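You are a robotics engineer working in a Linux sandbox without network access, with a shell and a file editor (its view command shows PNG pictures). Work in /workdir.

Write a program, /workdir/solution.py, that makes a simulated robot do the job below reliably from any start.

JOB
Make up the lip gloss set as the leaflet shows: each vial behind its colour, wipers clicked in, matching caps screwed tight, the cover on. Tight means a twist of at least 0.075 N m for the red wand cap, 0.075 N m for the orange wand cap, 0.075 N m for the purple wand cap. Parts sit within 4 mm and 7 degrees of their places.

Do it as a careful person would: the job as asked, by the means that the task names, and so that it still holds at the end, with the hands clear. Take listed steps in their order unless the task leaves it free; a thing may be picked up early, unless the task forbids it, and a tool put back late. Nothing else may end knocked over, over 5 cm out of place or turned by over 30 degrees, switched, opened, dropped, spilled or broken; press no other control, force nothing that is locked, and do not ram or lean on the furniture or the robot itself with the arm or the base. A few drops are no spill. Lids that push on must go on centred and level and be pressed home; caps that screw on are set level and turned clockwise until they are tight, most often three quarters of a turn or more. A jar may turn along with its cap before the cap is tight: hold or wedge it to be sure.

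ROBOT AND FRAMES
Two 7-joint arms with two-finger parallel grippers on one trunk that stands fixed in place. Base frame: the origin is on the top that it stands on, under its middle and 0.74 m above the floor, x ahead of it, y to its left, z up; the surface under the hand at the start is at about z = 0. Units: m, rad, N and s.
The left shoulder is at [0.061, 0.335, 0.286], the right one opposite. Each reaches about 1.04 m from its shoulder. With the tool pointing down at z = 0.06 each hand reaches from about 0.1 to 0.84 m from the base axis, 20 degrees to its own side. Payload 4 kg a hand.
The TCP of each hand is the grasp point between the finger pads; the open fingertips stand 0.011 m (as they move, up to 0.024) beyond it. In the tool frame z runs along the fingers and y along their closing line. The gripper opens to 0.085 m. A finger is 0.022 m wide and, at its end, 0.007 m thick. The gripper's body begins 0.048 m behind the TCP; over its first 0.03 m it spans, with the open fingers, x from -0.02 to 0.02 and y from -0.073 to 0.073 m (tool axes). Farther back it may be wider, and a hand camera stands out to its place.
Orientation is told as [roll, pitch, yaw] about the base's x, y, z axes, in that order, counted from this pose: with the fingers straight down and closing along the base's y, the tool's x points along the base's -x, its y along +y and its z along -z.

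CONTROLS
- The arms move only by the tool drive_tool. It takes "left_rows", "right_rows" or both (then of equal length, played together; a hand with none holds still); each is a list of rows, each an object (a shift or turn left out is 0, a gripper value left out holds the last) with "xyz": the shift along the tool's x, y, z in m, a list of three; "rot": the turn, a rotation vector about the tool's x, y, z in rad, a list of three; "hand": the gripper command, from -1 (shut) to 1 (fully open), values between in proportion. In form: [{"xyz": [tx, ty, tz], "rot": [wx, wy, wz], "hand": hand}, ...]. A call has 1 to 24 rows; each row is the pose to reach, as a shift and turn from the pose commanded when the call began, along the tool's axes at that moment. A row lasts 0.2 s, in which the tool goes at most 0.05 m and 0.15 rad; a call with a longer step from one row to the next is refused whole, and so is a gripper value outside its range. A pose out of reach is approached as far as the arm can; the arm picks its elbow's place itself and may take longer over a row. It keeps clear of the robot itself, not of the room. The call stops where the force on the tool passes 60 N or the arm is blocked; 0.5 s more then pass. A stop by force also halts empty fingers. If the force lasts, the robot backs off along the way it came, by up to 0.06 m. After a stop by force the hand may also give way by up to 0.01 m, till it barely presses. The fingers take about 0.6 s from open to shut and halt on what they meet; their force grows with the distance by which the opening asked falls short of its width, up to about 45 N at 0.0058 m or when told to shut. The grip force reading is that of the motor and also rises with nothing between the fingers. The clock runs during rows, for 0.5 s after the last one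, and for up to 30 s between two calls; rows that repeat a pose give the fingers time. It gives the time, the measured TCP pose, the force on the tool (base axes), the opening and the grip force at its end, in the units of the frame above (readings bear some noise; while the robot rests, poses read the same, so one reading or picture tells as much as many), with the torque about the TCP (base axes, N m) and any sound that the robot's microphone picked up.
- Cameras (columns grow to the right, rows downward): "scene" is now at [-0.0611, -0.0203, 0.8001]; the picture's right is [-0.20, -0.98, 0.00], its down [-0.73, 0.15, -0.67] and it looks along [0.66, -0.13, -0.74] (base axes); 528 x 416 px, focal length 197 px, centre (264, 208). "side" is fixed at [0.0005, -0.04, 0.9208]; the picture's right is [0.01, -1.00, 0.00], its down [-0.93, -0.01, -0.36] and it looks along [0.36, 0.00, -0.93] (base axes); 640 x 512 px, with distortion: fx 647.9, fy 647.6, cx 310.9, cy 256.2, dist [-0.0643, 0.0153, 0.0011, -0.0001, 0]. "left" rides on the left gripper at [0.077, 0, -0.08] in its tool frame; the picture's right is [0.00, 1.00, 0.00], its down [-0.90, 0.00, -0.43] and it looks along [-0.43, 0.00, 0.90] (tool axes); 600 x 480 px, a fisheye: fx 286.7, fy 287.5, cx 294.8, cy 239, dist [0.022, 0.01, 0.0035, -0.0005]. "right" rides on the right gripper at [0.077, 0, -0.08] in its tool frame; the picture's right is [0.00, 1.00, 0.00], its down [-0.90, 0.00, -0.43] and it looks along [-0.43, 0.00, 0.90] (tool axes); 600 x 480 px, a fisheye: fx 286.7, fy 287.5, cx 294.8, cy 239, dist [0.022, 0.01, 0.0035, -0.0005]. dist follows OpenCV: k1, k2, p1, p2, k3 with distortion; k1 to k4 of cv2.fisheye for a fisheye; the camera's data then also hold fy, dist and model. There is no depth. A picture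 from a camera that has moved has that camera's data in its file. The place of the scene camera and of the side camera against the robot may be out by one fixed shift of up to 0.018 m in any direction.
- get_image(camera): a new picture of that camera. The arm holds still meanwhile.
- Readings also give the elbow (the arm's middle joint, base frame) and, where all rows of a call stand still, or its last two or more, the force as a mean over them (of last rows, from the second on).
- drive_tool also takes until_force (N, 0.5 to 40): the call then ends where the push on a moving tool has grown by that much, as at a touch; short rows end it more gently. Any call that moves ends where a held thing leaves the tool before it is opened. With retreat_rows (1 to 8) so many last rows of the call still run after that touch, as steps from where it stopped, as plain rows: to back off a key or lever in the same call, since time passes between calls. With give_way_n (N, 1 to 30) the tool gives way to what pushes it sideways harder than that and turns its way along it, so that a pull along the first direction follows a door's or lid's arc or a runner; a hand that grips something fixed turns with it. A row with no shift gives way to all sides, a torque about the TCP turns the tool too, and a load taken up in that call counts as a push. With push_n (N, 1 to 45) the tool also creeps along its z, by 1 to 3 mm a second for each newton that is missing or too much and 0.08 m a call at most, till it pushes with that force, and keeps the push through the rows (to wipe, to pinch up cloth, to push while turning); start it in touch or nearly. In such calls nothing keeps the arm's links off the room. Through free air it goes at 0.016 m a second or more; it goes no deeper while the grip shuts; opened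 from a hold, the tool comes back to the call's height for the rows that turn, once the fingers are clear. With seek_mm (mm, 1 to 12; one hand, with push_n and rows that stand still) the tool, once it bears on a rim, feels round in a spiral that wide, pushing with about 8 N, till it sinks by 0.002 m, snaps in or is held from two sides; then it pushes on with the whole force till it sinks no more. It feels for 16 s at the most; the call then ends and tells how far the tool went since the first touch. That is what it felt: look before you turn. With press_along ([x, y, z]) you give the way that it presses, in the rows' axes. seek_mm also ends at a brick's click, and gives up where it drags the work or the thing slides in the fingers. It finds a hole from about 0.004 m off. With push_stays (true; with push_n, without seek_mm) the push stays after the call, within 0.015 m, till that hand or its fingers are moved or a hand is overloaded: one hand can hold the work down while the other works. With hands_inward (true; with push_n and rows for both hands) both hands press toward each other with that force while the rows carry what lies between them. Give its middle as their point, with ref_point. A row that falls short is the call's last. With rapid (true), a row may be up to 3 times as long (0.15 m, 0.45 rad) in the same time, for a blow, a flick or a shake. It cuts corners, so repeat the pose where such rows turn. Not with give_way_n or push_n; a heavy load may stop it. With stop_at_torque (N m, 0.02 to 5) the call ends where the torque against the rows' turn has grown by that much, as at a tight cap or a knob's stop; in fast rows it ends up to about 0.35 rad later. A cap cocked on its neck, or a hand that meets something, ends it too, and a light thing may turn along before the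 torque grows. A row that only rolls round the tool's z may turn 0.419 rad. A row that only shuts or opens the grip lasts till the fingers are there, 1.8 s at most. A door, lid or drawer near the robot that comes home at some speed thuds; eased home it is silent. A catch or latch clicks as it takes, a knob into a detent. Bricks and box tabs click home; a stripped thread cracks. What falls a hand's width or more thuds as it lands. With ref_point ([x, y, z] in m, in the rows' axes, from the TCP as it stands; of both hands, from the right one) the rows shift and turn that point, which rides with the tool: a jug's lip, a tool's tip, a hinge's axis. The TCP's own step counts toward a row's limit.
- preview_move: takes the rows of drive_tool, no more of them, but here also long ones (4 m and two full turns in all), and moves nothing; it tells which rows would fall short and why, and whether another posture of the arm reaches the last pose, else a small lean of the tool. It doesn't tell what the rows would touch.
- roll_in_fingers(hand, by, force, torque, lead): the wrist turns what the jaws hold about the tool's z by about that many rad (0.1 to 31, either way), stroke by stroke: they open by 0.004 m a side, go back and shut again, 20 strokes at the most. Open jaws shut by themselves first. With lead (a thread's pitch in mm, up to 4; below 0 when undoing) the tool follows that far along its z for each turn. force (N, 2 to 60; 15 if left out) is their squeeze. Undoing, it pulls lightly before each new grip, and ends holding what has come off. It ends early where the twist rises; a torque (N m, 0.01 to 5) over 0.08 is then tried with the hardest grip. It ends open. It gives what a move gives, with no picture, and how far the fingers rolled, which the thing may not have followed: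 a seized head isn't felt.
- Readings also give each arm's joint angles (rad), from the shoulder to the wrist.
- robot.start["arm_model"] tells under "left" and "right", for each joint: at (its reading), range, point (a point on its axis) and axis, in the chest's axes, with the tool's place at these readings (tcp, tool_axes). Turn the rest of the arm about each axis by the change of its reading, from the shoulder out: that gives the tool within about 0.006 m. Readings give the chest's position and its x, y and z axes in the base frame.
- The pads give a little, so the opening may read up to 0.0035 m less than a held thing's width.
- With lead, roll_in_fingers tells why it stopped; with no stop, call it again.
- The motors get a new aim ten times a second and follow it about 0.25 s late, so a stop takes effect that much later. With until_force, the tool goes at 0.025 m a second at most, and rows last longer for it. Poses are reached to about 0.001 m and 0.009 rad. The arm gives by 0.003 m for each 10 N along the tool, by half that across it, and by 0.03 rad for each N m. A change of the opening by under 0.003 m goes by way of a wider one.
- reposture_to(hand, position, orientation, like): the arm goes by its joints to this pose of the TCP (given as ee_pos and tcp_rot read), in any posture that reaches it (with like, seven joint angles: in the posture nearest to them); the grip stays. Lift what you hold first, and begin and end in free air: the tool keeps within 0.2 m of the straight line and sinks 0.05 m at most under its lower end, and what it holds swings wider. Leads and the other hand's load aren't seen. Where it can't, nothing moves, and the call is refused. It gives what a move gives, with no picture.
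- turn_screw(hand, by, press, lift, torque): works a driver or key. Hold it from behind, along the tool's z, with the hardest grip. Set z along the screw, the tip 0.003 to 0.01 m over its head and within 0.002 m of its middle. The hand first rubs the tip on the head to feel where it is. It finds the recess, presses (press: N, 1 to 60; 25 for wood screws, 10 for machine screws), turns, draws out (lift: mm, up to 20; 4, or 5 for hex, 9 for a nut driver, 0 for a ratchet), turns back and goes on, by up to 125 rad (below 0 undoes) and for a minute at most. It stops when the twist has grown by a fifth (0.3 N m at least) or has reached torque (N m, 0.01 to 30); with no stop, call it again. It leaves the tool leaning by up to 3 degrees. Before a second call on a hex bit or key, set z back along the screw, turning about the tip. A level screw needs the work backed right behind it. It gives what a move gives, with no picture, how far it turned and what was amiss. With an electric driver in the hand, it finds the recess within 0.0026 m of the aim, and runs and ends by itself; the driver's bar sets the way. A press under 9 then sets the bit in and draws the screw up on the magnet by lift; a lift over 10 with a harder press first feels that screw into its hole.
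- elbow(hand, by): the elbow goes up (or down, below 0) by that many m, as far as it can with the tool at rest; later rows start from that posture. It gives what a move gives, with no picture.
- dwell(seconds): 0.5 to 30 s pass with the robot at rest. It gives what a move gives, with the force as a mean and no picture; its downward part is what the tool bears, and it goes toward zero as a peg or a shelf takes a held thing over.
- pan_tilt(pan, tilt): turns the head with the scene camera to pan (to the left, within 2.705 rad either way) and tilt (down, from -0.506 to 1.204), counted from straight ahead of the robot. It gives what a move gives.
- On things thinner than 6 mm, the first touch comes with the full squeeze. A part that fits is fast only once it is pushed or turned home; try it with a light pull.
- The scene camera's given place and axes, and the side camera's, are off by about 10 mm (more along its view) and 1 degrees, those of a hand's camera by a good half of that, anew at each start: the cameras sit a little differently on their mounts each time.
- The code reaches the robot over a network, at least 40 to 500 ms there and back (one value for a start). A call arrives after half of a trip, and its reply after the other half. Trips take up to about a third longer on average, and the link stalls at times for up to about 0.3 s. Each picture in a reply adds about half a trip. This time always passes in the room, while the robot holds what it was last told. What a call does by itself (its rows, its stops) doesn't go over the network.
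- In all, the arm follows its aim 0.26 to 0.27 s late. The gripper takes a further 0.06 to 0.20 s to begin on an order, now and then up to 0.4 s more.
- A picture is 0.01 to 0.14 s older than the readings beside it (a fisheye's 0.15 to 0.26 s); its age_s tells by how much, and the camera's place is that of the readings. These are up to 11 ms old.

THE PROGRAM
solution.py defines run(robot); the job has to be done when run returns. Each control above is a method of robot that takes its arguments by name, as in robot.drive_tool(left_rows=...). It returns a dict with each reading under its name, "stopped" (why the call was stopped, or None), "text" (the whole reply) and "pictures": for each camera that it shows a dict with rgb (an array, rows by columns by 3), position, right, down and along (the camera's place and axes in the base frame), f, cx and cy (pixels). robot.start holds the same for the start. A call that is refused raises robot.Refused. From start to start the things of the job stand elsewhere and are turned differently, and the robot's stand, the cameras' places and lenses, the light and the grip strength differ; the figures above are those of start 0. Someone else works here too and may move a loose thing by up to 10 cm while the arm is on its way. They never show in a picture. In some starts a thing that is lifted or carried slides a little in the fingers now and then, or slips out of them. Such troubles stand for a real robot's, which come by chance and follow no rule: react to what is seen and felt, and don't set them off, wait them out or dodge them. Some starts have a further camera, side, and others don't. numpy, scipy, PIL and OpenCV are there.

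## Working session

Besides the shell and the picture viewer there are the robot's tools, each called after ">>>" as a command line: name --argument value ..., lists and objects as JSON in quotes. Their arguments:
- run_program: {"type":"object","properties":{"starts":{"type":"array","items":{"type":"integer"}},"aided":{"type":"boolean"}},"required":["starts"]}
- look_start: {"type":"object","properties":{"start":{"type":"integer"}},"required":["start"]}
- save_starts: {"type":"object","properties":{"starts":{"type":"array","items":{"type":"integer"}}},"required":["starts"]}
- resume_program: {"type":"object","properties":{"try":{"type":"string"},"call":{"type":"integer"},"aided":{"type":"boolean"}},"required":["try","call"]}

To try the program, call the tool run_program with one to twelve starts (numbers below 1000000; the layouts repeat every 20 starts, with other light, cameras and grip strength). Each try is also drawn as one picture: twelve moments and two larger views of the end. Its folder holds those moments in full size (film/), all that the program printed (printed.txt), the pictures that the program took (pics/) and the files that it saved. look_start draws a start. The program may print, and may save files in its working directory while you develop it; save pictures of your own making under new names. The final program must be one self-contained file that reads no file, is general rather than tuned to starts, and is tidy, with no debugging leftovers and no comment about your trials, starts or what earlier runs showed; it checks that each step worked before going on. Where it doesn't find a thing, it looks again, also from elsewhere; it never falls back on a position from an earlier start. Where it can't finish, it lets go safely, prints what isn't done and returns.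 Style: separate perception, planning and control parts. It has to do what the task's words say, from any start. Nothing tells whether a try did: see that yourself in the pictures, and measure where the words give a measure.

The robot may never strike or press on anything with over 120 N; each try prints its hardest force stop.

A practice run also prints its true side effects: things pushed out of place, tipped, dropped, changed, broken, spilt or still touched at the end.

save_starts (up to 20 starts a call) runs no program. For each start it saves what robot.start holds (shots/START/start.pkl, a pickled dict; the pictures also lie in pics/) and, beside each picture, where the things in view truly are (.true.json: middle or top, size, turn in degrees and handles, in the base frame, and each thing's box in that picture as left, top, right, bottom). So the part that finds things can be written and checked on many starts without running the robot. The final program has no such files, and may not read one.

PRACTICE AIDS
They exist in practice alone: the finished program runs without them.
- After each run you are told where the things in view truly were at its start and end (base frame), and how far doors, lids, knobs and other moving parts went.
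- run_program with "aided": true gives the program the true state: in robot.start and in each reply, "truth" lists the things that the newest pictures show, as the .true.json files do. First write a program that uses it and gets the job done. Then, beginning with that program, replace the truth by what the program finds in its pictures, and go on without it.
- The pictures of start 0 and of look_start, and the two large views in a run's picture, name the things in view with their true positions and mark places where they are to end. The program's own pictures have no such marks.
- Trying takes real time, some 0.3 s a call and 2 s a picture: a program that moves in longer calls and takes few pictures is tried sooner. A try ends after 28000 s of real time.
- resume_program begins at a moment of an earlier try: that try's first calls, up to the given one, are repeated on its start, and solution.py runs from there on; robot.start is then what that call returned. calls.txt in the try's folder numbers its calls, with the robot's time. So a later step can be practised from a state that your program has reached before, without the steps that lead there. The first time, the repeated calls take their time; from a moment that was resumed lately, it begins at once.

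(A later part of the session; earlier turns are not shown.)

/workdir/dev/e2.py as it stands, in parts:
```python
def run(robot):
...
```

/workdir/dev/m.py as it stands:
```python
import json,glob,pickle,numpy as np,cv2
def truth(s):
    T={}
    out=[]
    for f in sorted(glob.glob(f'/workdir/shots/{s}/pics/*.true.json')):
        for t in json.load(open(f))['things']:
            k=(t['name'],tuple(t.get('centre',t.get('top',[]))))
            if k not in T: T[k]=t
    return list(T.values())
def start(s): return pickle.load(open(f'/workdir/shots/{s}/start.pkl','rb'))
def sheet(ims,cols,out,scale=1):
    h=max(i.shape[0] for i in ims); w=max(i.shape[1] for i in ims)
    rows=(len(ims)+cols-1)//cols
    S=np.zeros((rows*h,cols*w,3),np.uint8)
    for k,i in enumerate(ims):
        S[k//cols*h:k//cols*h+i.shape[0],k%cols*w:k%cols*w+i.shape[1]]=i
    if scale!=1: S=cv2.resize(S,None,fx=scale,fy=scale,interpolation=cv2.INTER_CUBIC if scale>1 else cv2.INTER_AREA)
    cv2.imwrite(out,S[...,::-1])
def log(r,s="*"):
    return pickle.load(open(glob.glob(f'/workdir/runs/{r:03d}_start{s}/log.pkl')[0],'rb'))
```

View /workdir/view/a.png

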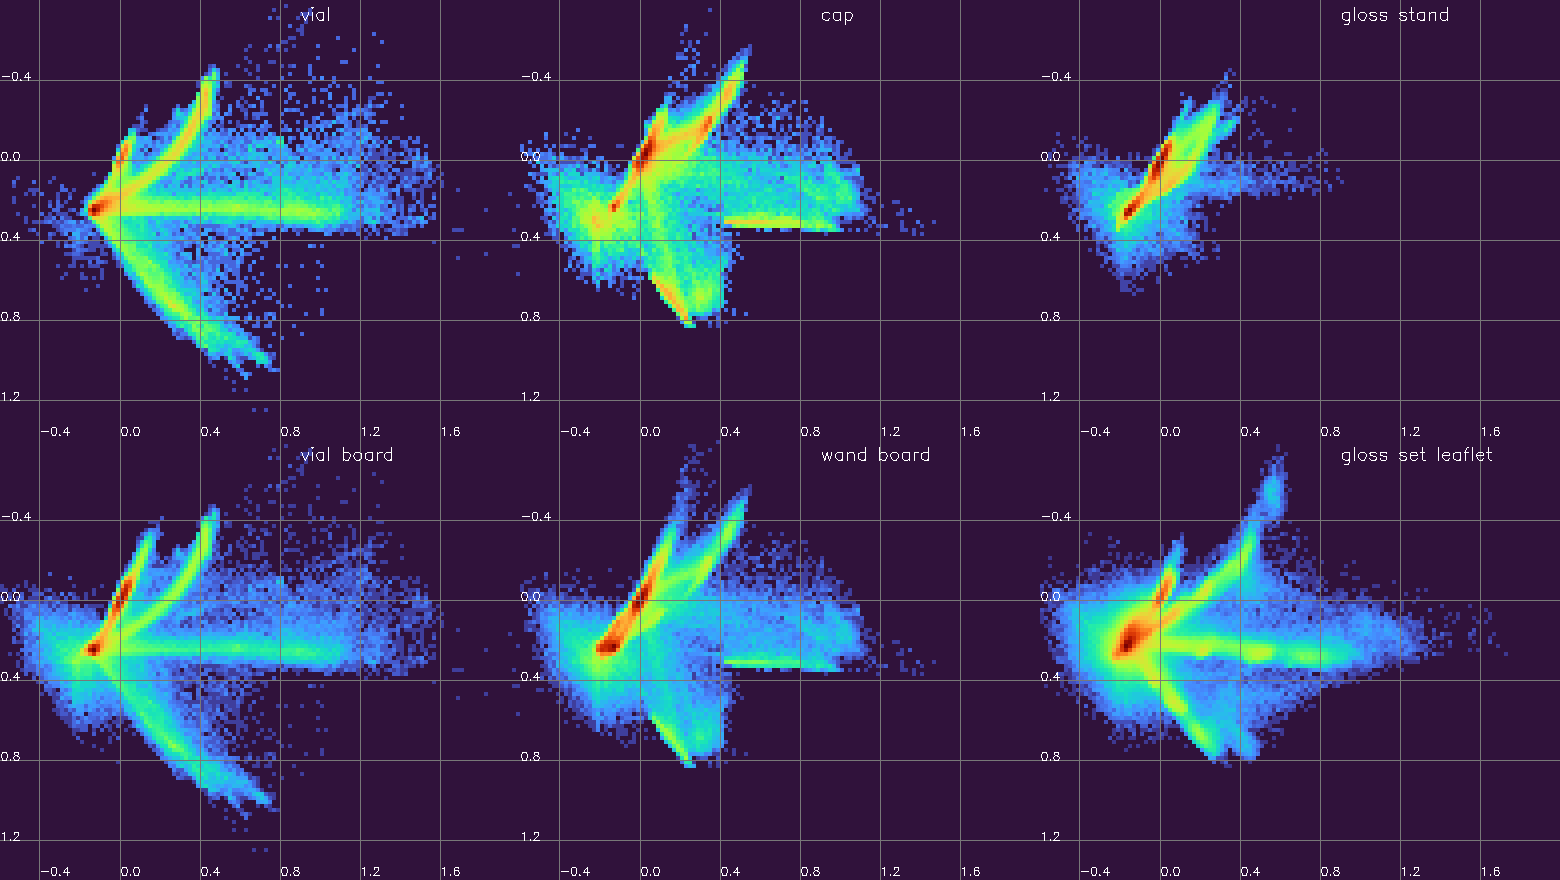

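```bash
cd /workdir/dev; cat > p0_head.py <<'E'
"""Make up the lip gloss set: vials into the stand, wipers clicked in, caps screwed tight, cover on.

Perception fits the parts' outlines to pictures of the hand cameras, whose mounts are calibrated
on the stand.  Planning chooses the hand, the grasp and the path.  Control drives the arms.
The job ties them together and checks each step by sight and by touch.

Poses are 4 x 4 matrices in the base frame; units are m, rad and N.
"""
import itertools
from dataclasses import dataclass, field
from functools import cached_property

import cv2
import numpy as np
from scipy.ndimage import gaussian_filter1d
from scipy.spatial.transform import Rotation

# ======================================================================================
# Dimensions
# ======================================================================================

COLOURS = ("red", "orange", "purple")
SIDES = ("left", "right")

BOARD_TOP = 0.009
RACK_TOP = 0.064

STAND_HALF = (0.062, 0.018)
STAND_TOP = 0.030
PLINTH_HALF = (0.069, 0.025)
PLINTH_TOP = 0.010
SOCKET_HALF = 0.0115
SOCKET_FLOOR = 0.012
SOCKETS = (-0.042, 0.0, 0.042)

VIAL_HALF = 0.011
VIAL_SHOULDER = 0.060
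VIAL_HEIGHT = 0.070
NECK_RADIUS = 0.008

WIPER_RADIUS = 0.007
WIPER_BORE = 0.0045
WIPER_FOOT = 0.004
WIPER_HEIGHT = 0.015

CAP_RADIUS = 0.0105
CAP_HEIGHT = 0.031
WAND_LENGTH = 0.050

COVER_HALF = (0.065, 0.021)
COVER_HEIGHT = 0.098
BADGE_RADIUS = 0.009

FULL_OPENING = 0.085
CAMERA_PLACE = (0.077, 0.0, -0.080)
CAMERA_PITCH = np.radians(25.5)

# ======================================================================================
# Geometry
# ======================================================================================

UP = np.array([0.0, 0.0, 1.0])
TOOL_DOWN = np.diag([-1.0, 1.0, -1.0, 1.0])


def frame(position=(0, 0, 0), rotation=np.eye(3)):
    pose = np.eye(4)
    pose[:3, :3], pose[:3, 3] = rotation, position
    return pose


def shift(x=0.0, y=0.0, z=0.0):
    return frame((x, y, z))


def turn(x=0.0, y=0.0, z=0.0):
    """The turn by a rotation vector."""
    return frame(rotation=Rotation.from_rotvec([x, y, z]).as_matrix())


def inverse(pose):
    return frame(-pose[:3, :3].T @ pose[:3, 3], pose[:3, :3].T)


def apply(pose, points):
    return np.asarray(points, float) @ pose[:3, :3].T + pose[:3, 3]


def rotation_vector(pose):
    return Rotation.from_matrix(pose[:3, :3]).as_rotvec()


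def nudged(pose, step):
    """The pose after a shift and a turn (six numbers) along its own axes."""
    return pose @ shift(*step[:3]) @ turn(*step[3:])


def raised(pose, height):
    return shift(z=height) @ pose


def heading(pose):
    return np.arctan2(pose[1, 0], pose[0, 0])


def tilt(pose):
    return np.arccos(np.clip(pose[2, 2], -1, 1))


def wrap(angle):
    return (angle + np.pi) % (2 * np.pi) - np.pi


def length(vectors):
    return np.linalg.norm(vectors, axis=-1)


def unit(vectors):
    return vectors / (length(vectors)[..., None] + 1e-12)


def ramp(values, low, high):
    return np.clip((values - low) / (high - low), 0, 1)


def tool_pose(position, yaw=0.0, lean=0.0, roll=0.0):
    """A tool pose counted from straight down; a positive lean brings the camera on top."""
    return frame(position, Rotation.from_euler("xyz", [roll, lean, yaw]).as_matrix()) @ TOOL_DOWN


def tool_angles(pose):
    """Yaw, lean and roll of a tool pose."""
    return Rotation.from_matrix((pose @ TOOL_DOWN)[:3, :3]).as_euler("xyz")[::-1]


def fingertip_reach(opening):
    """How far the fingertips stand beyond the TCP; they swing forward as the gripper shuts."""
    return 0.024 - 0.057 + np.sqrt(0.057 ** 2 - (opening / 2 - 0.006) ** 2)


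@dataclass
class Box:
    """A box between two corners that are given in its own frame."""
    pose: np.ndarray
    low: tuple
    high: tuple

    def moved(self, pose):
        return Box(pose @ self.pose, self.low, self.high)

    def corners(self):
        return apply(self.pose, list(itertools.product(*zip(self.low, self.high))))

    def distance(self, points):
        """Distance of each point from the box, below zero inside it."""
        local = apply(inverse(self.pose), points)
        beyond = np.maximum(np.subtract(self.low, local), local - self.high)
        return length(np.maximum(beyond, 0)) + np.minimum(beyond.max(-1), 0)

    def hides(self, eye, points):
        """For each point, whether the box lies between it and the eye."""
        to_local = inverse(self.pose)
        start = apply(to_local, eye)
        way = apply(to_local, points) - start + 1e-12
        first, second = (self.low - start) / way, (self.high - start) / way
        enter, leave = np.minimum(first, second).max(-1), np.maximum(first, second).min(-1)
        return (enter < leave) & (enter < 1) & (leave > 0)


def block(half_x, half_y, bottom, top):
    return Box(np.eye(4), (-half_x, -half_y, bottom), (half_x, half_y, top))


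def circle(radius, z, count=28):
    angles = np.linspace(0, 2 * np.pi, count, endpoint=False)
    return np.c_[radius * np.cos(angles), radius * np.sin(angles), np.full(count, z)]


def rectangle(half_x, half_y, z, x=0.0):
    return np.array([(x + i * half_x, j * half_y, z) for i, j in ((1, 1), (-1, 1), (-1, -1), (1, -1))])


E
cat > p1_see.py <<'E'
# ======================================================================================
# Perception: cameras and pictures
# ======================================================================================

TABLE_COLOUR = np.array([139.0, 120.0, 92.5])
HUES = {"red": (-17, 20), "orange": (-53, -24), "purple": (32, 80)}


class HandCamera:
    """A fisheye on a gripper.  Its mount and its colour balance are learnt during the run."""

    def __init__(self, picture):
        self.focal = np.array([picture["f"], picture["fy"]])
        self.centre = np.array([picture["cx"], picture["cy"]])
        self.warp = np.r_[np.asarray(picture["dist"])[::-1], 1.0]
        self.mount = shift(*CAMERA_PLACE) @ turn(y=-CAMERA_PITCH) @ turn(z=np.pi / 2)
        self.gain = None

    def balance(self, rgb):
        """Set the gains from the table's wood, which fills most of a picture from above."""
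        pixels = cv2.blur(rgb[:len(rgb) * 5 // 8], (5, 5)).reshape(-1, 3) + 1.0
        red, blue = np.log(pixels[:, [0, 2]] / pixels[:, [1]]).T
        lit = pixels[:, 1] > 30
        warmth = red - blue
        wood = lit & (abs(warmth - np.percentile(warmth[lit], 65)) < 0.15)
        level = np.median(pixels[wood, 1]) * np.exp([np.median(red[wood]), 0, np.median(blue[wood])])
        self.gain = (TABLE_COLOUR / level).astype(np.float32)

    def pixels(self, points):
        radius = length(points[..., :2]) + 1e-12
        angle = np.arctan2(radius, points[..., 2])
        scale = angle * np.polyval(self.warp, angle ** 2) / radius
        return self.centre + self.focal * points[..., :2] * scale[..., None]

    def rays(self, pixels):
        flat = (np.asarray(pixels, float) - self.centre) / self.focal
        angle = radius = length(flat)
        for _ in range(6):
            angle = radius / np.polyval(self.warp, angle ** 2)
        return np.concatenate([unit(flat) * np.sin(angle)[..., None], np.cos(angle)[..., None]], -1)


def sample(image, pixels):
    """Bilinear samples of an image at an array of pixel places."""
    grid = np.asarray(pixels, np.float32)
    rows = grid.reshape(len(grid), -1, 2)
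    values = cv2.remap(image, rows, None, cv2.INTER_LINEAR, borderMode=cv2.BORDER_REPLICATE)
    return values.reshape(grid.shape[:-1] + image.shape[2:])


def hand_boxes(opening):
    """The fingers and the gripper's body, in the tool frame."""
    gap, tip = opening / 2, fingertip_reach(opening)
    finger = [((-0.0115, gap, tip - 0.038), (0.0115, gap + 0.008, tip)),
              ((-0.0115, gap + 0.008, tip - 0.038), (0.0115, gap + 0.016, tip - 0.018)),
              ((-0.019, gap + 0.002, -0.048), (0.019, gap + 0.036, tip - 0.036))]
    boxes = [Box(turn(z=angle), *corners) for angle in (0, np.pi) for corners in finger]
    return boxes + [block(0.02, 0.073, -0.078, -0.048)]


class View:
    """One picture of a hand camera with the tool pose that it was taken from."""

    def __init__(self, camera, rgb, tool, opening):
        if camera.gain is None:
            camera.balance(rgb)
        self.camera, self.tool, self.opening = camera, tool, opening
        self.rgb = rgb.astype(np.float32) * camera.gain
        self.hand = [box.moved(tool) for box in hand_boxes(opening)]

    @property
    def pose(self):
        return self.tool @ self.camera.mount

    @property
    def eye(self):
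        return self.pose[:3, 3]

    def project(self, points):
        return self.camera.pixels(apply(inverse(self.pose), points))

    def on_level(self, pixels, height):
        """Where the rays through pixels meet a level plane."""
        rays = self.camera.rays(pixels) @ self.pose[:3, :3].T
        return self.eye + rays * ((height - self.eye[2]) / np.minimum(rays[..., 2:], -1e-3))

    def shows(self, points, screens=()):
        """For each point, whether it is in the picture and behind neither the hand nor a screen."""
        pixels = self.project(points)
        rows, columns = self.rgb.shape[:2]
        seen = ((pixels > 4) & (pixels < (columns - 5, 0.88 * rows))).all(-1)
        seen &= length((pixels - self.camera.centre) / self.camera.focal) < 1.1
        for box in (*self.hand, *screens):
            seen &= ~box.hides(self.eye, points)
        return seen

    @cached_property
    def light(self):
        """Brightness, weighted so that white stands out from wood and copper."""
        return self.rgb @ np.float32([0.1, 0.5, 0.4])

    @cached_property
    def tint(self):
        """Near zero on wood and on all greys, well above it on the three gloss colours."""
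        return self.rgb @ np.float32([1.18, -2.0, 0.82])

    @cached_property
    def paint(self):
        """For each gloss colour, how much each pixel looks like it (0 to 1)."""
        logs = np.log(cv2.GaussianBlur(self.rgb, (0, 0), 0.7) + 3)
        red, blue = logs[..., 0] - logs[..., 1], logs[..., 2] - logs[..., 1]
        hue = np.degrees(np.arctan2(blue, red))
        vivid = ramp(red + 0.48 * blue, 0.10, 0.20) * ramp(logs.max(-1), np.log(28), np.log(40))
        return {colour: (vivid * ramp(hue, low - 4, low) * ramp(hue, high + 4, high)).astype(np.float32)
                for colour, (low, high) in HUES.items()}


# ======================================================================================
# Perception: outlines and their fit to pictures
# ======================================================================================

@dataclass
class Stroke:
    """Directed edges in a thing's frame.  The cue is what is stronger on their left as seen:
    "light" or a gloss colour; "any" stands for a change of either sign."""
    starts: np.ndarray
    ends: np.ndarray
    cue: str


def loop(corners, cue):
    return Stroke(corners, np.roll(corners, -1, 0), cue)


def silhouette(corners, eye, cue):
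    """The outline of a convex body as seen from the eye."""
    along = unit(corners.mean(0) - eye)
    across = unit(np.cross(along, np.eye(3)[np.argmin(abs(along))]))
    rays = corners - eye
    flat = np.c_[rays @ across, rays @ np.cross(across, along)] / (rays @ along)[:, None]
    return loop(corners[cv2.convexHull(np.float32(1000 * flat), returnPoints=False).ravel()], cue)


class Shape:
    """What a thing looks like: its strokes as seen from an eye in its frame, and the boxes
    of its own that hide some of them."""
    middle = (0.0, 0.0, 0.0)
    screens = ()

    def strokes(self, eye):
        raise NotImplementedError


class StandShape(Shape):
    middle = (0.0, 0.0, STAND_TOP)

    def __init__(self, contents=()):
        self.screens = tuple(contents)

    def strokes(self, eye):
        sockets = [loop(rectangle(SOCKET_HALF, SOCKET_HALF, STAND_TOP, x)[::-1], "light") for x in SOCKETS]
        return [loop(rectangle(*STAND_HALF, STAND_TOP), "light"), *sockets]


class VialShape(Shape):
    middle = (0.0, 0.0, VIAL_SHOULDER / 2)
    screens = (block(NECK_RADIUS, NECK_RADIUS, VIAL_SHOULDER, VIAL_HEIGHT),)
    body = block(VIAL_HALF, VIAL_HALF, 0, VIAL_SHOULDER).corners()

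    def __init__(self, colour):
        self.colour = colour

    def strokes(self, eye):
        return [silhouette(self.body, eye, self.colour)]


class CapShape(VialShape):
    middle = (0.0, 0.0, CAP_HEIGHT / 2)
    screens = ()
    body = np.r_[circle(CAP_RADIUS, 0), circle(CAP_RADIUS, CAP_HEIGHT)]


class WiperRingShape(Shape):
    """The white ring that a wiper's flange shows from above."""
    middle = (0.0, 0.0, WIPER_HEIGHT)

    def strokes(self, eye):
        return [loop(circle(WIPER_RADIUS, WIPER_HEIGHT), "light"),
                loop(circle(WIPER_BORE, WIPER_HEIGHT, 20)[::-1], "light")]


class CoverShape(Shape):
    middle = (0.0, 0.0, COVER_HEIGHT)

    def strokes(self, eye):
        rim, top = rectangle(*COVER_HALF, 0), rectangle(*COVER_HALF, COVER_HEIGHT)
        return [loop(top, "any"), loop(rim, "any"), Stroke(rim, top, "any"),
                loop(circle(BADGE_RADIUS, COVER_HEIGHT), "any")]


@dataclass
class Edges:
    """Points of an outline (in the thing's frame) and the picture's edges matched to them."""
    view: View
    points: np.ndarray
    pixels: np.ndarray
    normals: np.ndarray
    found: np.ndarray

    def misses(self, pose):
        """How many pixels each point lies outside its edge."""
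        return ((self.view.project(apply(pose, self.points)) - self.pixels) * self.normals).sum(1)

    def slopes(self, pose, pivot):
        """How the misses change as the points shift and turn along the axes of a pivot pose."""
        points = apply(pose, self.points)
        moved = self.view.project(points[:, None] + 1e-5 * pivot[:3, :3].T)
        along = ((moved - self.view.project(points)[:, None]) * self.normals[:, None]).sum(-1) / 1e-5
        return np.c_[along, np.cross(apply(inverse(pivot), points), along)]


def stroke_points(view, pose, stroke, screens, spacing=3.0):
    """Visible points along a stroke, with their pixels and outward normals in the picture."""
    spans = length(view.project(apply(pose, stroke.ends)) - view.project(apply(pose, stroke.starts)))
    counts = np.clip(spans / spacing - 1, 1, 40).astype(int)
    edge = np.repeat(np.arange(len(counts)), counts)
    share = np.concatenate([np.arange(1, count + 1) / (count + 1) for count in counts])
    ways = (stroke.ends - stroke.starts)[edge]
    points = stroke.starts[edge] + share[:, None] * ways
    seen = view.shows(apply(pose, points), screens)
    points, ways = points[seen], ways[seen]
    pixels = view.project(apply(pose, points))
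    tangents = unit(view.project(apply(pose, points + 1e-3 * ways)) - pixels)
    return points, pixels, np.c_[-tangents[:, 1], tangents[:, 0]]


def nearest_edges(view, pixels, normals, cue, reach):
    """Along each normal, the offset of the likeliest edge within reach, and whether there is one."""
    per_pixel, margin = 4, 10
    offsets = np.arange(-int(reach * per_pixel) - margin, int(reach * per_pixel) + margin + 1) / per_pixel
    lines = pixels[:, None] + offsets[:, None] * normals[:, None]
    aside = np.c_[normals[:, 1], -normals[:, 0]][:, None]
    image = {"light": view.light, "any": view.rgb}.get(cue, view.tint)
    profiles = sum(sample(image, lines + k * aside) for k in (-1, 0, 1)) / 3
    fall = -gaussian_filter1d(profiles, 0.65 * per_pixel, axis=1, order=1) * per_pixel
    if cue == "any":
        fall = length(fall)
    peaks = (fall >= np.roll(fall, 1, 1)) & (fall > np.roll(fall, -1, 1)) & (abs(offsets) <= reach)
    peaks &= fall > (2.5 if cue == "any" else 4.0)
    if cue in COLOURS:
        paint = sample(view.paint[cue], lines)
        peaks &= np.roll(paint, 6, 1) - np.roll(paint, -margin, 1) > 0.3
    merit = peaks * np.sqrt(abs(fall)) * np.exp(-0.5 * (offsets / reach) ** 2)
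    rows, best = np.arange(len(pixels)), merit.argmax(1)
    before, at, after = (fall[rows, best + k] for k in (-1, 0, 1))
    between = np.clip(0.5 * (before - after) / np.minimum(before - 2 * at + after, -1e-6), -1, 1)
    return offsets[best] + between / per_pixel, merit[rows, best] > 0


def match_edges(view, shape, pose, reach, screens=()):
    screens = [*screens, *(box.moved(pose) for box in shape.screens)]
    columns = [[np.zeros((0, 3))], [np.zeros((0, 2))], [np.zeros((0, 2))], [np.zeros(0, bool)]]
    for stroke in shape.strokes(apply(inverse(pose), view.eye)):
        points, pixels, normals = stroke_points(view, pose, stroke, screens)
        if len(points):
            offsets, found = nearest_edges(view, pixels, normals, stroke.cue, reach)
            for column, values in zip(columns, (points, pixels + offsets[:, None] * normals, normals, found)):
                column.append(values)
    return Edges(view, *map(np.concatenate, columns))


@dataclass
class Fit:
    """A fitted pose, the share of its visible outline that lies on edges, and those edges."""
    pose: np.ndarray
    support: float
    edges: list = field(default_factory=list)


def freedom(across=0.02, height=1e-5, tip=1e-5, spin=0.3):
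    """How far a fit may shift and turn a thing, as standard deviations along level axes."""
    return np.array([across, across, height, tip, tip, spin])


def robust_step(slopes, misses, scale, gone, allowed):
    """One Gauss-Newton step that discounts stray edges and holds to a prior."""
    weights = 1 / (1 + (misses / scale) ** 2)
    prior = 1 / allowed ** 2
    normal = slopes.T @ (weights[:, None] * slopes) + np.diag(prior)
    return -np.linalg.solve(normal, slopes.T @ (weights * misses) + prior * gone)


def fit_shape(shape, guess, views, allowed, screens=(), reach=8.0, axes=np.eye(3)):
    """Move a shape from a guess until its outline lies on the views' edges.
    It may shift and turn about its middle, along the given axes, as far as allowed."""
    pivot = frame(apply(guess, shape.middle), axes)
    held, gone = inverse(pivot) @ guess, np.zeros(6)
    reaches = [r for r in (24, 16, 12, 8, 8, 5, 3, 2, 2) if r <= reach]
    for span in reaches:
        edges = [match_edges(view, shape, pivot @ held, span, screens) for view in views]
        for _ in range(3):
            misses = np.concatenate([e.misses(pivot @ held)[e.found] for e in edges])
            slopes = np.concatenate([e.slopes(pivot @ held, pivot)[e.found] for e in edges])
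            step = robust_step(slopes, misses, max(0.4, span / 4), gone, allowed)
            pivot, gone = nudged(pivot, step), gone + step
    pose = pivot @ held
    good = np.concatenate([e.found & (abs(e.misses(pose)) < 1.2) for e in edges])
    return Fit(pose, good.sum() / max(len(good), 16), edges)


def calibrate_mount(camera, fits):
    """Refine a camera's mount from fits of the resting stand in views from several poses.
    Returns the stand's pose, or None, with the mount unchanged, if the views disagree."""
    edges = [fit.edges[0] for fit in fits]
    last = fits[-1].pose
    stand, first_mount = shift(*last[:2, 3]) @ turn(z=heading(last)), camera.mount
    flips = [turn(z=np.pi * (np.cos(heading(fit.pose) - heading(last)) < 0)) for fit in fits]
    allowed, gone = np.r_[freedom(0.1, spin=1.0), [0.02] * 3, [0.02] * 3], np.zeros(12)
    for scale in (30, 10, 3, 1, 0.5, 0.5, 0.5):
        misses = [e.misses(stand @ flip)[e.found] for e, flip in zip(edges, flips)]
        slopes = [np.c_[e.slopes(stand @ flip, stand), -e.slopes(stand @ flip, e.view.pose)][e.found]
                  for e, flip in zip(edges, flips)]
        step = robust_step(np.concatenate(slopes), np.concatenate(misses), scale, gone, allowed)
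        stand, camera.mount, gone = nudged(stand, step[:6]), nudged(camera.mount, step[6:]), gone + step
    if max(np.median(abs(miss)) for miss in misses) > 0.7:
        camera.mount = first_mount
        return None
    return stand


E
cat > dv.py <<'E'
import sys,os,glob,types,pickle,time
from m import *
PARTS=sorted(glob.glob('/workdir/dev/p[0-9]_*.py'))
S=types.ModuleType('S'); sys.modules['S']=S
for f in PARTS: exec(compile(open(f).read(),f,'exec'),S.__dict__)
globals().update({k:v for k,v in S.__dict__.items() if not k.startswith('__')})
np.set_printoptions(linewidth=200,suppress=True,precision=2)
def tpose(t): return shift(t['centre'][0],t['centre'][1],t['foot_top_z'][0])@turn(z=np.radians(t['yaw']))
def ps(P): return '%s %s'%(np.round(P[:3,3]*1e3,2),np.round(np.degrees(Rotation.from_matrix(P[:3,:3]).as_euler('xyz')),1))
def draw(view,shape,pose,size=300,half=None,screens=(),marks=True):
    e=match_edges(view,shape,pose,2,screens); u=view.project(apply(pose,e.points))
    if len(u)==0: u=view.project(apply(pose,[shape.middle]))
    c=np.round((u.max(0)+u.min(0))/2); half=half or int((u.max(0)-u.min(0)).max()*.6+8)
    k=size/(2*half+1)
    M=np.array([[k,0,(half+.5-c[0])*k-.5],[0,k,(half+.5-c[1])*k-.5]])
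    im=cv2.warpAffine(np.clip(view.rgb,0,255).astype(np.uint8),M,(size,size),flags=cv2.INTER_CUBIC)
    if marks:
      for p,f in zip(u,e.found&(abs(e.misses(pose))<1.2)):
        q=M@np.r_[p,1]; cv2.circle(im,(int(round(q[0])),int(round(q[1]))),1,(0,255,0) if f else (0,200,255),-1)
    return np.ascontiguousarray(im[::-1,::-1])
E
cat > g4.py <<'E'
from dv import *
from scipy.optimize import least_squares
def views(s,side,tag,cams={}):
    L=[p for p in log(3,s) if p['cam']==side]
    if (s,side) not in cams:
        c=cams[s,side]=HandCamera(L[0]); c.balance(L[0]['rgb'])
        tr=[t for t in truth(s) if t['name']=='gloss stand'][0]
        c0=c.mount; c.mount=pickle.load(open('mt.pkl','rb'))[s,side]
        fits=[fit_shape(StandShape(),tpose(tr),[v],freedom(height=.01,tip=.02)) for v in views(s,side,'stand')]
        c.mount=c0; print(ps(calibrate_mount(c,fits)),ps(inverse(c0)@c.mount),[round(float(f.support),2) for f in fits])
    return [View(cams[s,side],p['rgb'],frame(p['tcp'],p['R']),p['width']) for p in L if p['tag']==tag]
ims=[]
for s,side,tag,names in((5,'left','red gloss vial','gloss vial'),(13,'left','red gloss vial','gloss vial'),(5,'left','white wiper','wiper'),(13,'left','white wiper','wiper'),(5,'right','purple wand cap','cap'),(5,'right','clear cover','cover')):
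    V=views(s,side,tag)
    for t in truth(s):
        if names not in t['name']: continue
        col=t['name'].split()[0]; g=tpose(t)
        sh={'gloss vial':VialShape(col),'wiper':WiperRingShape(),'cap':CapShape(col),'cover':CoverShape()}[names]
        if names=='cap': g=raised(g,.05)
        t0=time.time(); f=fit_shape(sh,g,V,freedom(height=.002)); dt=time.time()-t0
        # size: radial growth of groups, top and bottom heights
        def res(y):
            out=[]
            for e in f.edges:
                P=e.points.copy(); r=np.hypot(P[:,0],P[:,1])
                if names=='wiper': P[:,:2]*=np.where(r>.006,1+y[0]/7,1+y[1]/4.5)[:,None]; P[:,2]+=y[2]*1e-3
                elif names=='cover':
                    b=r<.015; P[b,:2]*=1+y[6]/9; P[b,2]+=y[7]*1e-3; P[~b,0]*=1+y[0]/65; P[~b,1]*=1+y[1]/21; h=P[:,2]/.098; P[~b,2]+=((y[2]*h+y[3]*(1-h))*1e-3)[~b]
                else:
                    P[:,:2]*=1+y[0]/11; h=P[:,2]/sh.body[:,2].max(); P[:,2]+=(y[2]*h+y[3]*(1-h))*1e-3
                out.append(Edges(e.view,P,e.pixels,e.normals,e.found).misses(shift(y[4]*1e-3,y[5]*1e-3,g[2,3]-f.pose[2,3])@f.pose)[e.found])
            return np.r_[np.concatenate(out),y*.01]
        o=least_squares(res,np.zeros(8),loss='cauchy',f_scale=.4)
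        print(s,t['name'],t['centre'],t['yaw'],ps(f.pose),'sup %.2f %.2fs'%(f.support,dt),'d',o.x,'res %.2f'%np.median(abs(o.fun)))
        if s==5 and (names!='wiper'): ims+=[draw(v,sh,f.pose) for v in (V[0],V[3])]+([draw(v,sh,f.pose) for v in (V[1],V[2],V[4],V[5])] if names=='cover' else [])
sheet(ims,6,'../view/a.png')
E
python3 g4.py
```

```text
[295.94 172.41   0.  ] [  0.   -0.  150.3] [-4.86 -4.7   9.64] [-0.3  0.6 -0.1] [0.99, 0.97, 1.0, 0.77, 1.0, 0.87, 1.0, 1.0, 0.85, 0.86, 0.78, 1.0, 0.99]
5 red gloss vial [0.381, 0.376, 0.044] -75.0 [380.67 376.3    8.43] [  0.    0.  -74.9] sup 0.93 0.27s d [-0.21  0.    0.09  2.4  -0.01 -0.09  0.    0.  ] res 0.20
5 orange gloss vial [0.394, 0.323, 0.044] -75.0 [394.59 323.21   8.46] [  0.   -0.  -74.7] sup 0.70 0.09s d [-0.17  0.    0.34  2.08 -0.07  0.01  0.    0.  ] res 0.28
5 purple gloss vial [0.367, 0.43, 0.044] -75.0 [366.69 430.21   7.45] [  0.   0. -76.] sup 0.70 0.09s d [-0.39  0.    0.15  1.64  0.04 -0.79  0.    0.  ] res 0.28
[292.26  42.64  -0.  ] [  0.    0.  -45.7] [-0.34  4.09 13.17] [ 0.3  0.1 -0.7] [1.0, 0.99, 0.98, 0.75, 1.0, 0.97, 1.0, 1.0, 0.82, 0.8, 0.83, 1.0, 1.0]
13 red gloss vial [0.389, 0.291, 0.044] -92.0 [388.69 290.82   8.21] [  0.    0.  -91.6] sup 0.97 0.28s d [-0.14 -0.   -0.14  1.35 -0.01 -0.03  0.    0.  ] res 0.20
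13 orange gloss vial [0.387, 0.236, 0.044] -92.0 [386.64 235.85   9.22] [  0.   -0.  -91.9] sup 0.70 0.10s d [-0.01  0.    0.2   0.97 -0.01 -0.01  0.    0.  ] res 0.26
13 purple gloss vial [0.402, 0.364, 0.044] 97.0 [401.52 365.96   8.14] [-0.   0.  93.2] sup 0.66 0.10s d [-0.5   0.    0.51  0.48 -0.   -1.15  0.    0.  ] res 0.29
5 white wiper [0.283, 0.401, 0.017] 32.0 [282.3  400.5    9.03] [ 0.   0.  57.4] sup 1.00 0.15s d [ 0.25  0.06 -0.03 -0.   -0.01  0.01  0.    0.  ] res 0.16
5 white wiper [0.31, 0.358, 0.017] -75.0 [310.03 358.01   8.98] [  0.    0.  -78.1] sup 1.00 0.13s d [ 0.31  0.19 -0.06 -0.    0.01 -0.    0.    0.  ] res 0.18
5 white wiper [0.324, 0.305, 0.017] -75.0 [323.95 304.69   9.  ] [ -0.    0.  -66.9] sup 1.00 0.13s d [ 0.23  0.12 -0.04  0.    0.02  0.01  0.    0.  ] res 0.18
13 white wiper [0.309, 0.36, 0.017] -109.0 [309.06 360.07   9.05] [   0.     0.  -127.1] sup 0.99 0.14s d [ 0.45 -0.26 -0.2  -0.   -0.02  0.03  0.    0.  ] res 0.17
13 white wiper [0.316, 0.294, 0.017] -92.0 [315.63 293.68   8.97] [ -0.    0.  -74.2] sup 1.00 0.13s d [ 0.37 -0.17 -0.08  0.    0.02 -0.01  0.    0.  ] res 0.15
13 white wiper [0.314, 0.239, 0.017] -92.0 [313.74 238.65   9.12] [  0.    0.  -95.4] sup 0.99 0.13s d [ 0.32 -0.19  0.04 -0.   -0.01 -0.    0.    0.  ] res 0.20
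[296.08 172.35   0.  ] [  0.    0.  150.1] [-1.8   0.24  1.75] [-0.3  0.3  0.1] [0.99, 0.96, 1.0, 0.75, 1.0, 0.88, 0.85, 0.93, 0.9, 1.0, 0.7, 0.89, 0.98]
5 red wand cap [0.346, -0.182, 0.055] -100.0 [ 345.77 -182.37   64.05] [  0.   -0.  -96.1] sup 0.72 0.29s d [ 0.25 -0.   -0.51  3.13 -0.08 -0.02  0.    0.  ] res 0.18
5 orange wand cap [0.364, -0.074, 0.055] -100.0 [364.23 -73.77  64.42] [  0.    0.  -85.9] sup 0.93 0.10s d [ 0.51  0.   -0.53  1.93 -0.04  0.11  0.    0.  ] res 0.20
5 purple wand cap [0.355, -0.128, 0.055] -100.0 [ 354.9  -128.     64.36] [  -0.     0.  -104.2] sup 0.69 0.10s d [ 0.27 -0.   -0.32  2.91  0.   -0.03  0.    0.  ] res 0.23
5 clear cover [0.449, -0.144, 0.058] -100.0 [ 448.64 -143.73    9.03] [  0.   -0.  -99.5] sup 0.62 0.38s d [-0.13 -0.22  0.48 -4.22  0.08  0.    0.05 -0.35] res 0.44
```

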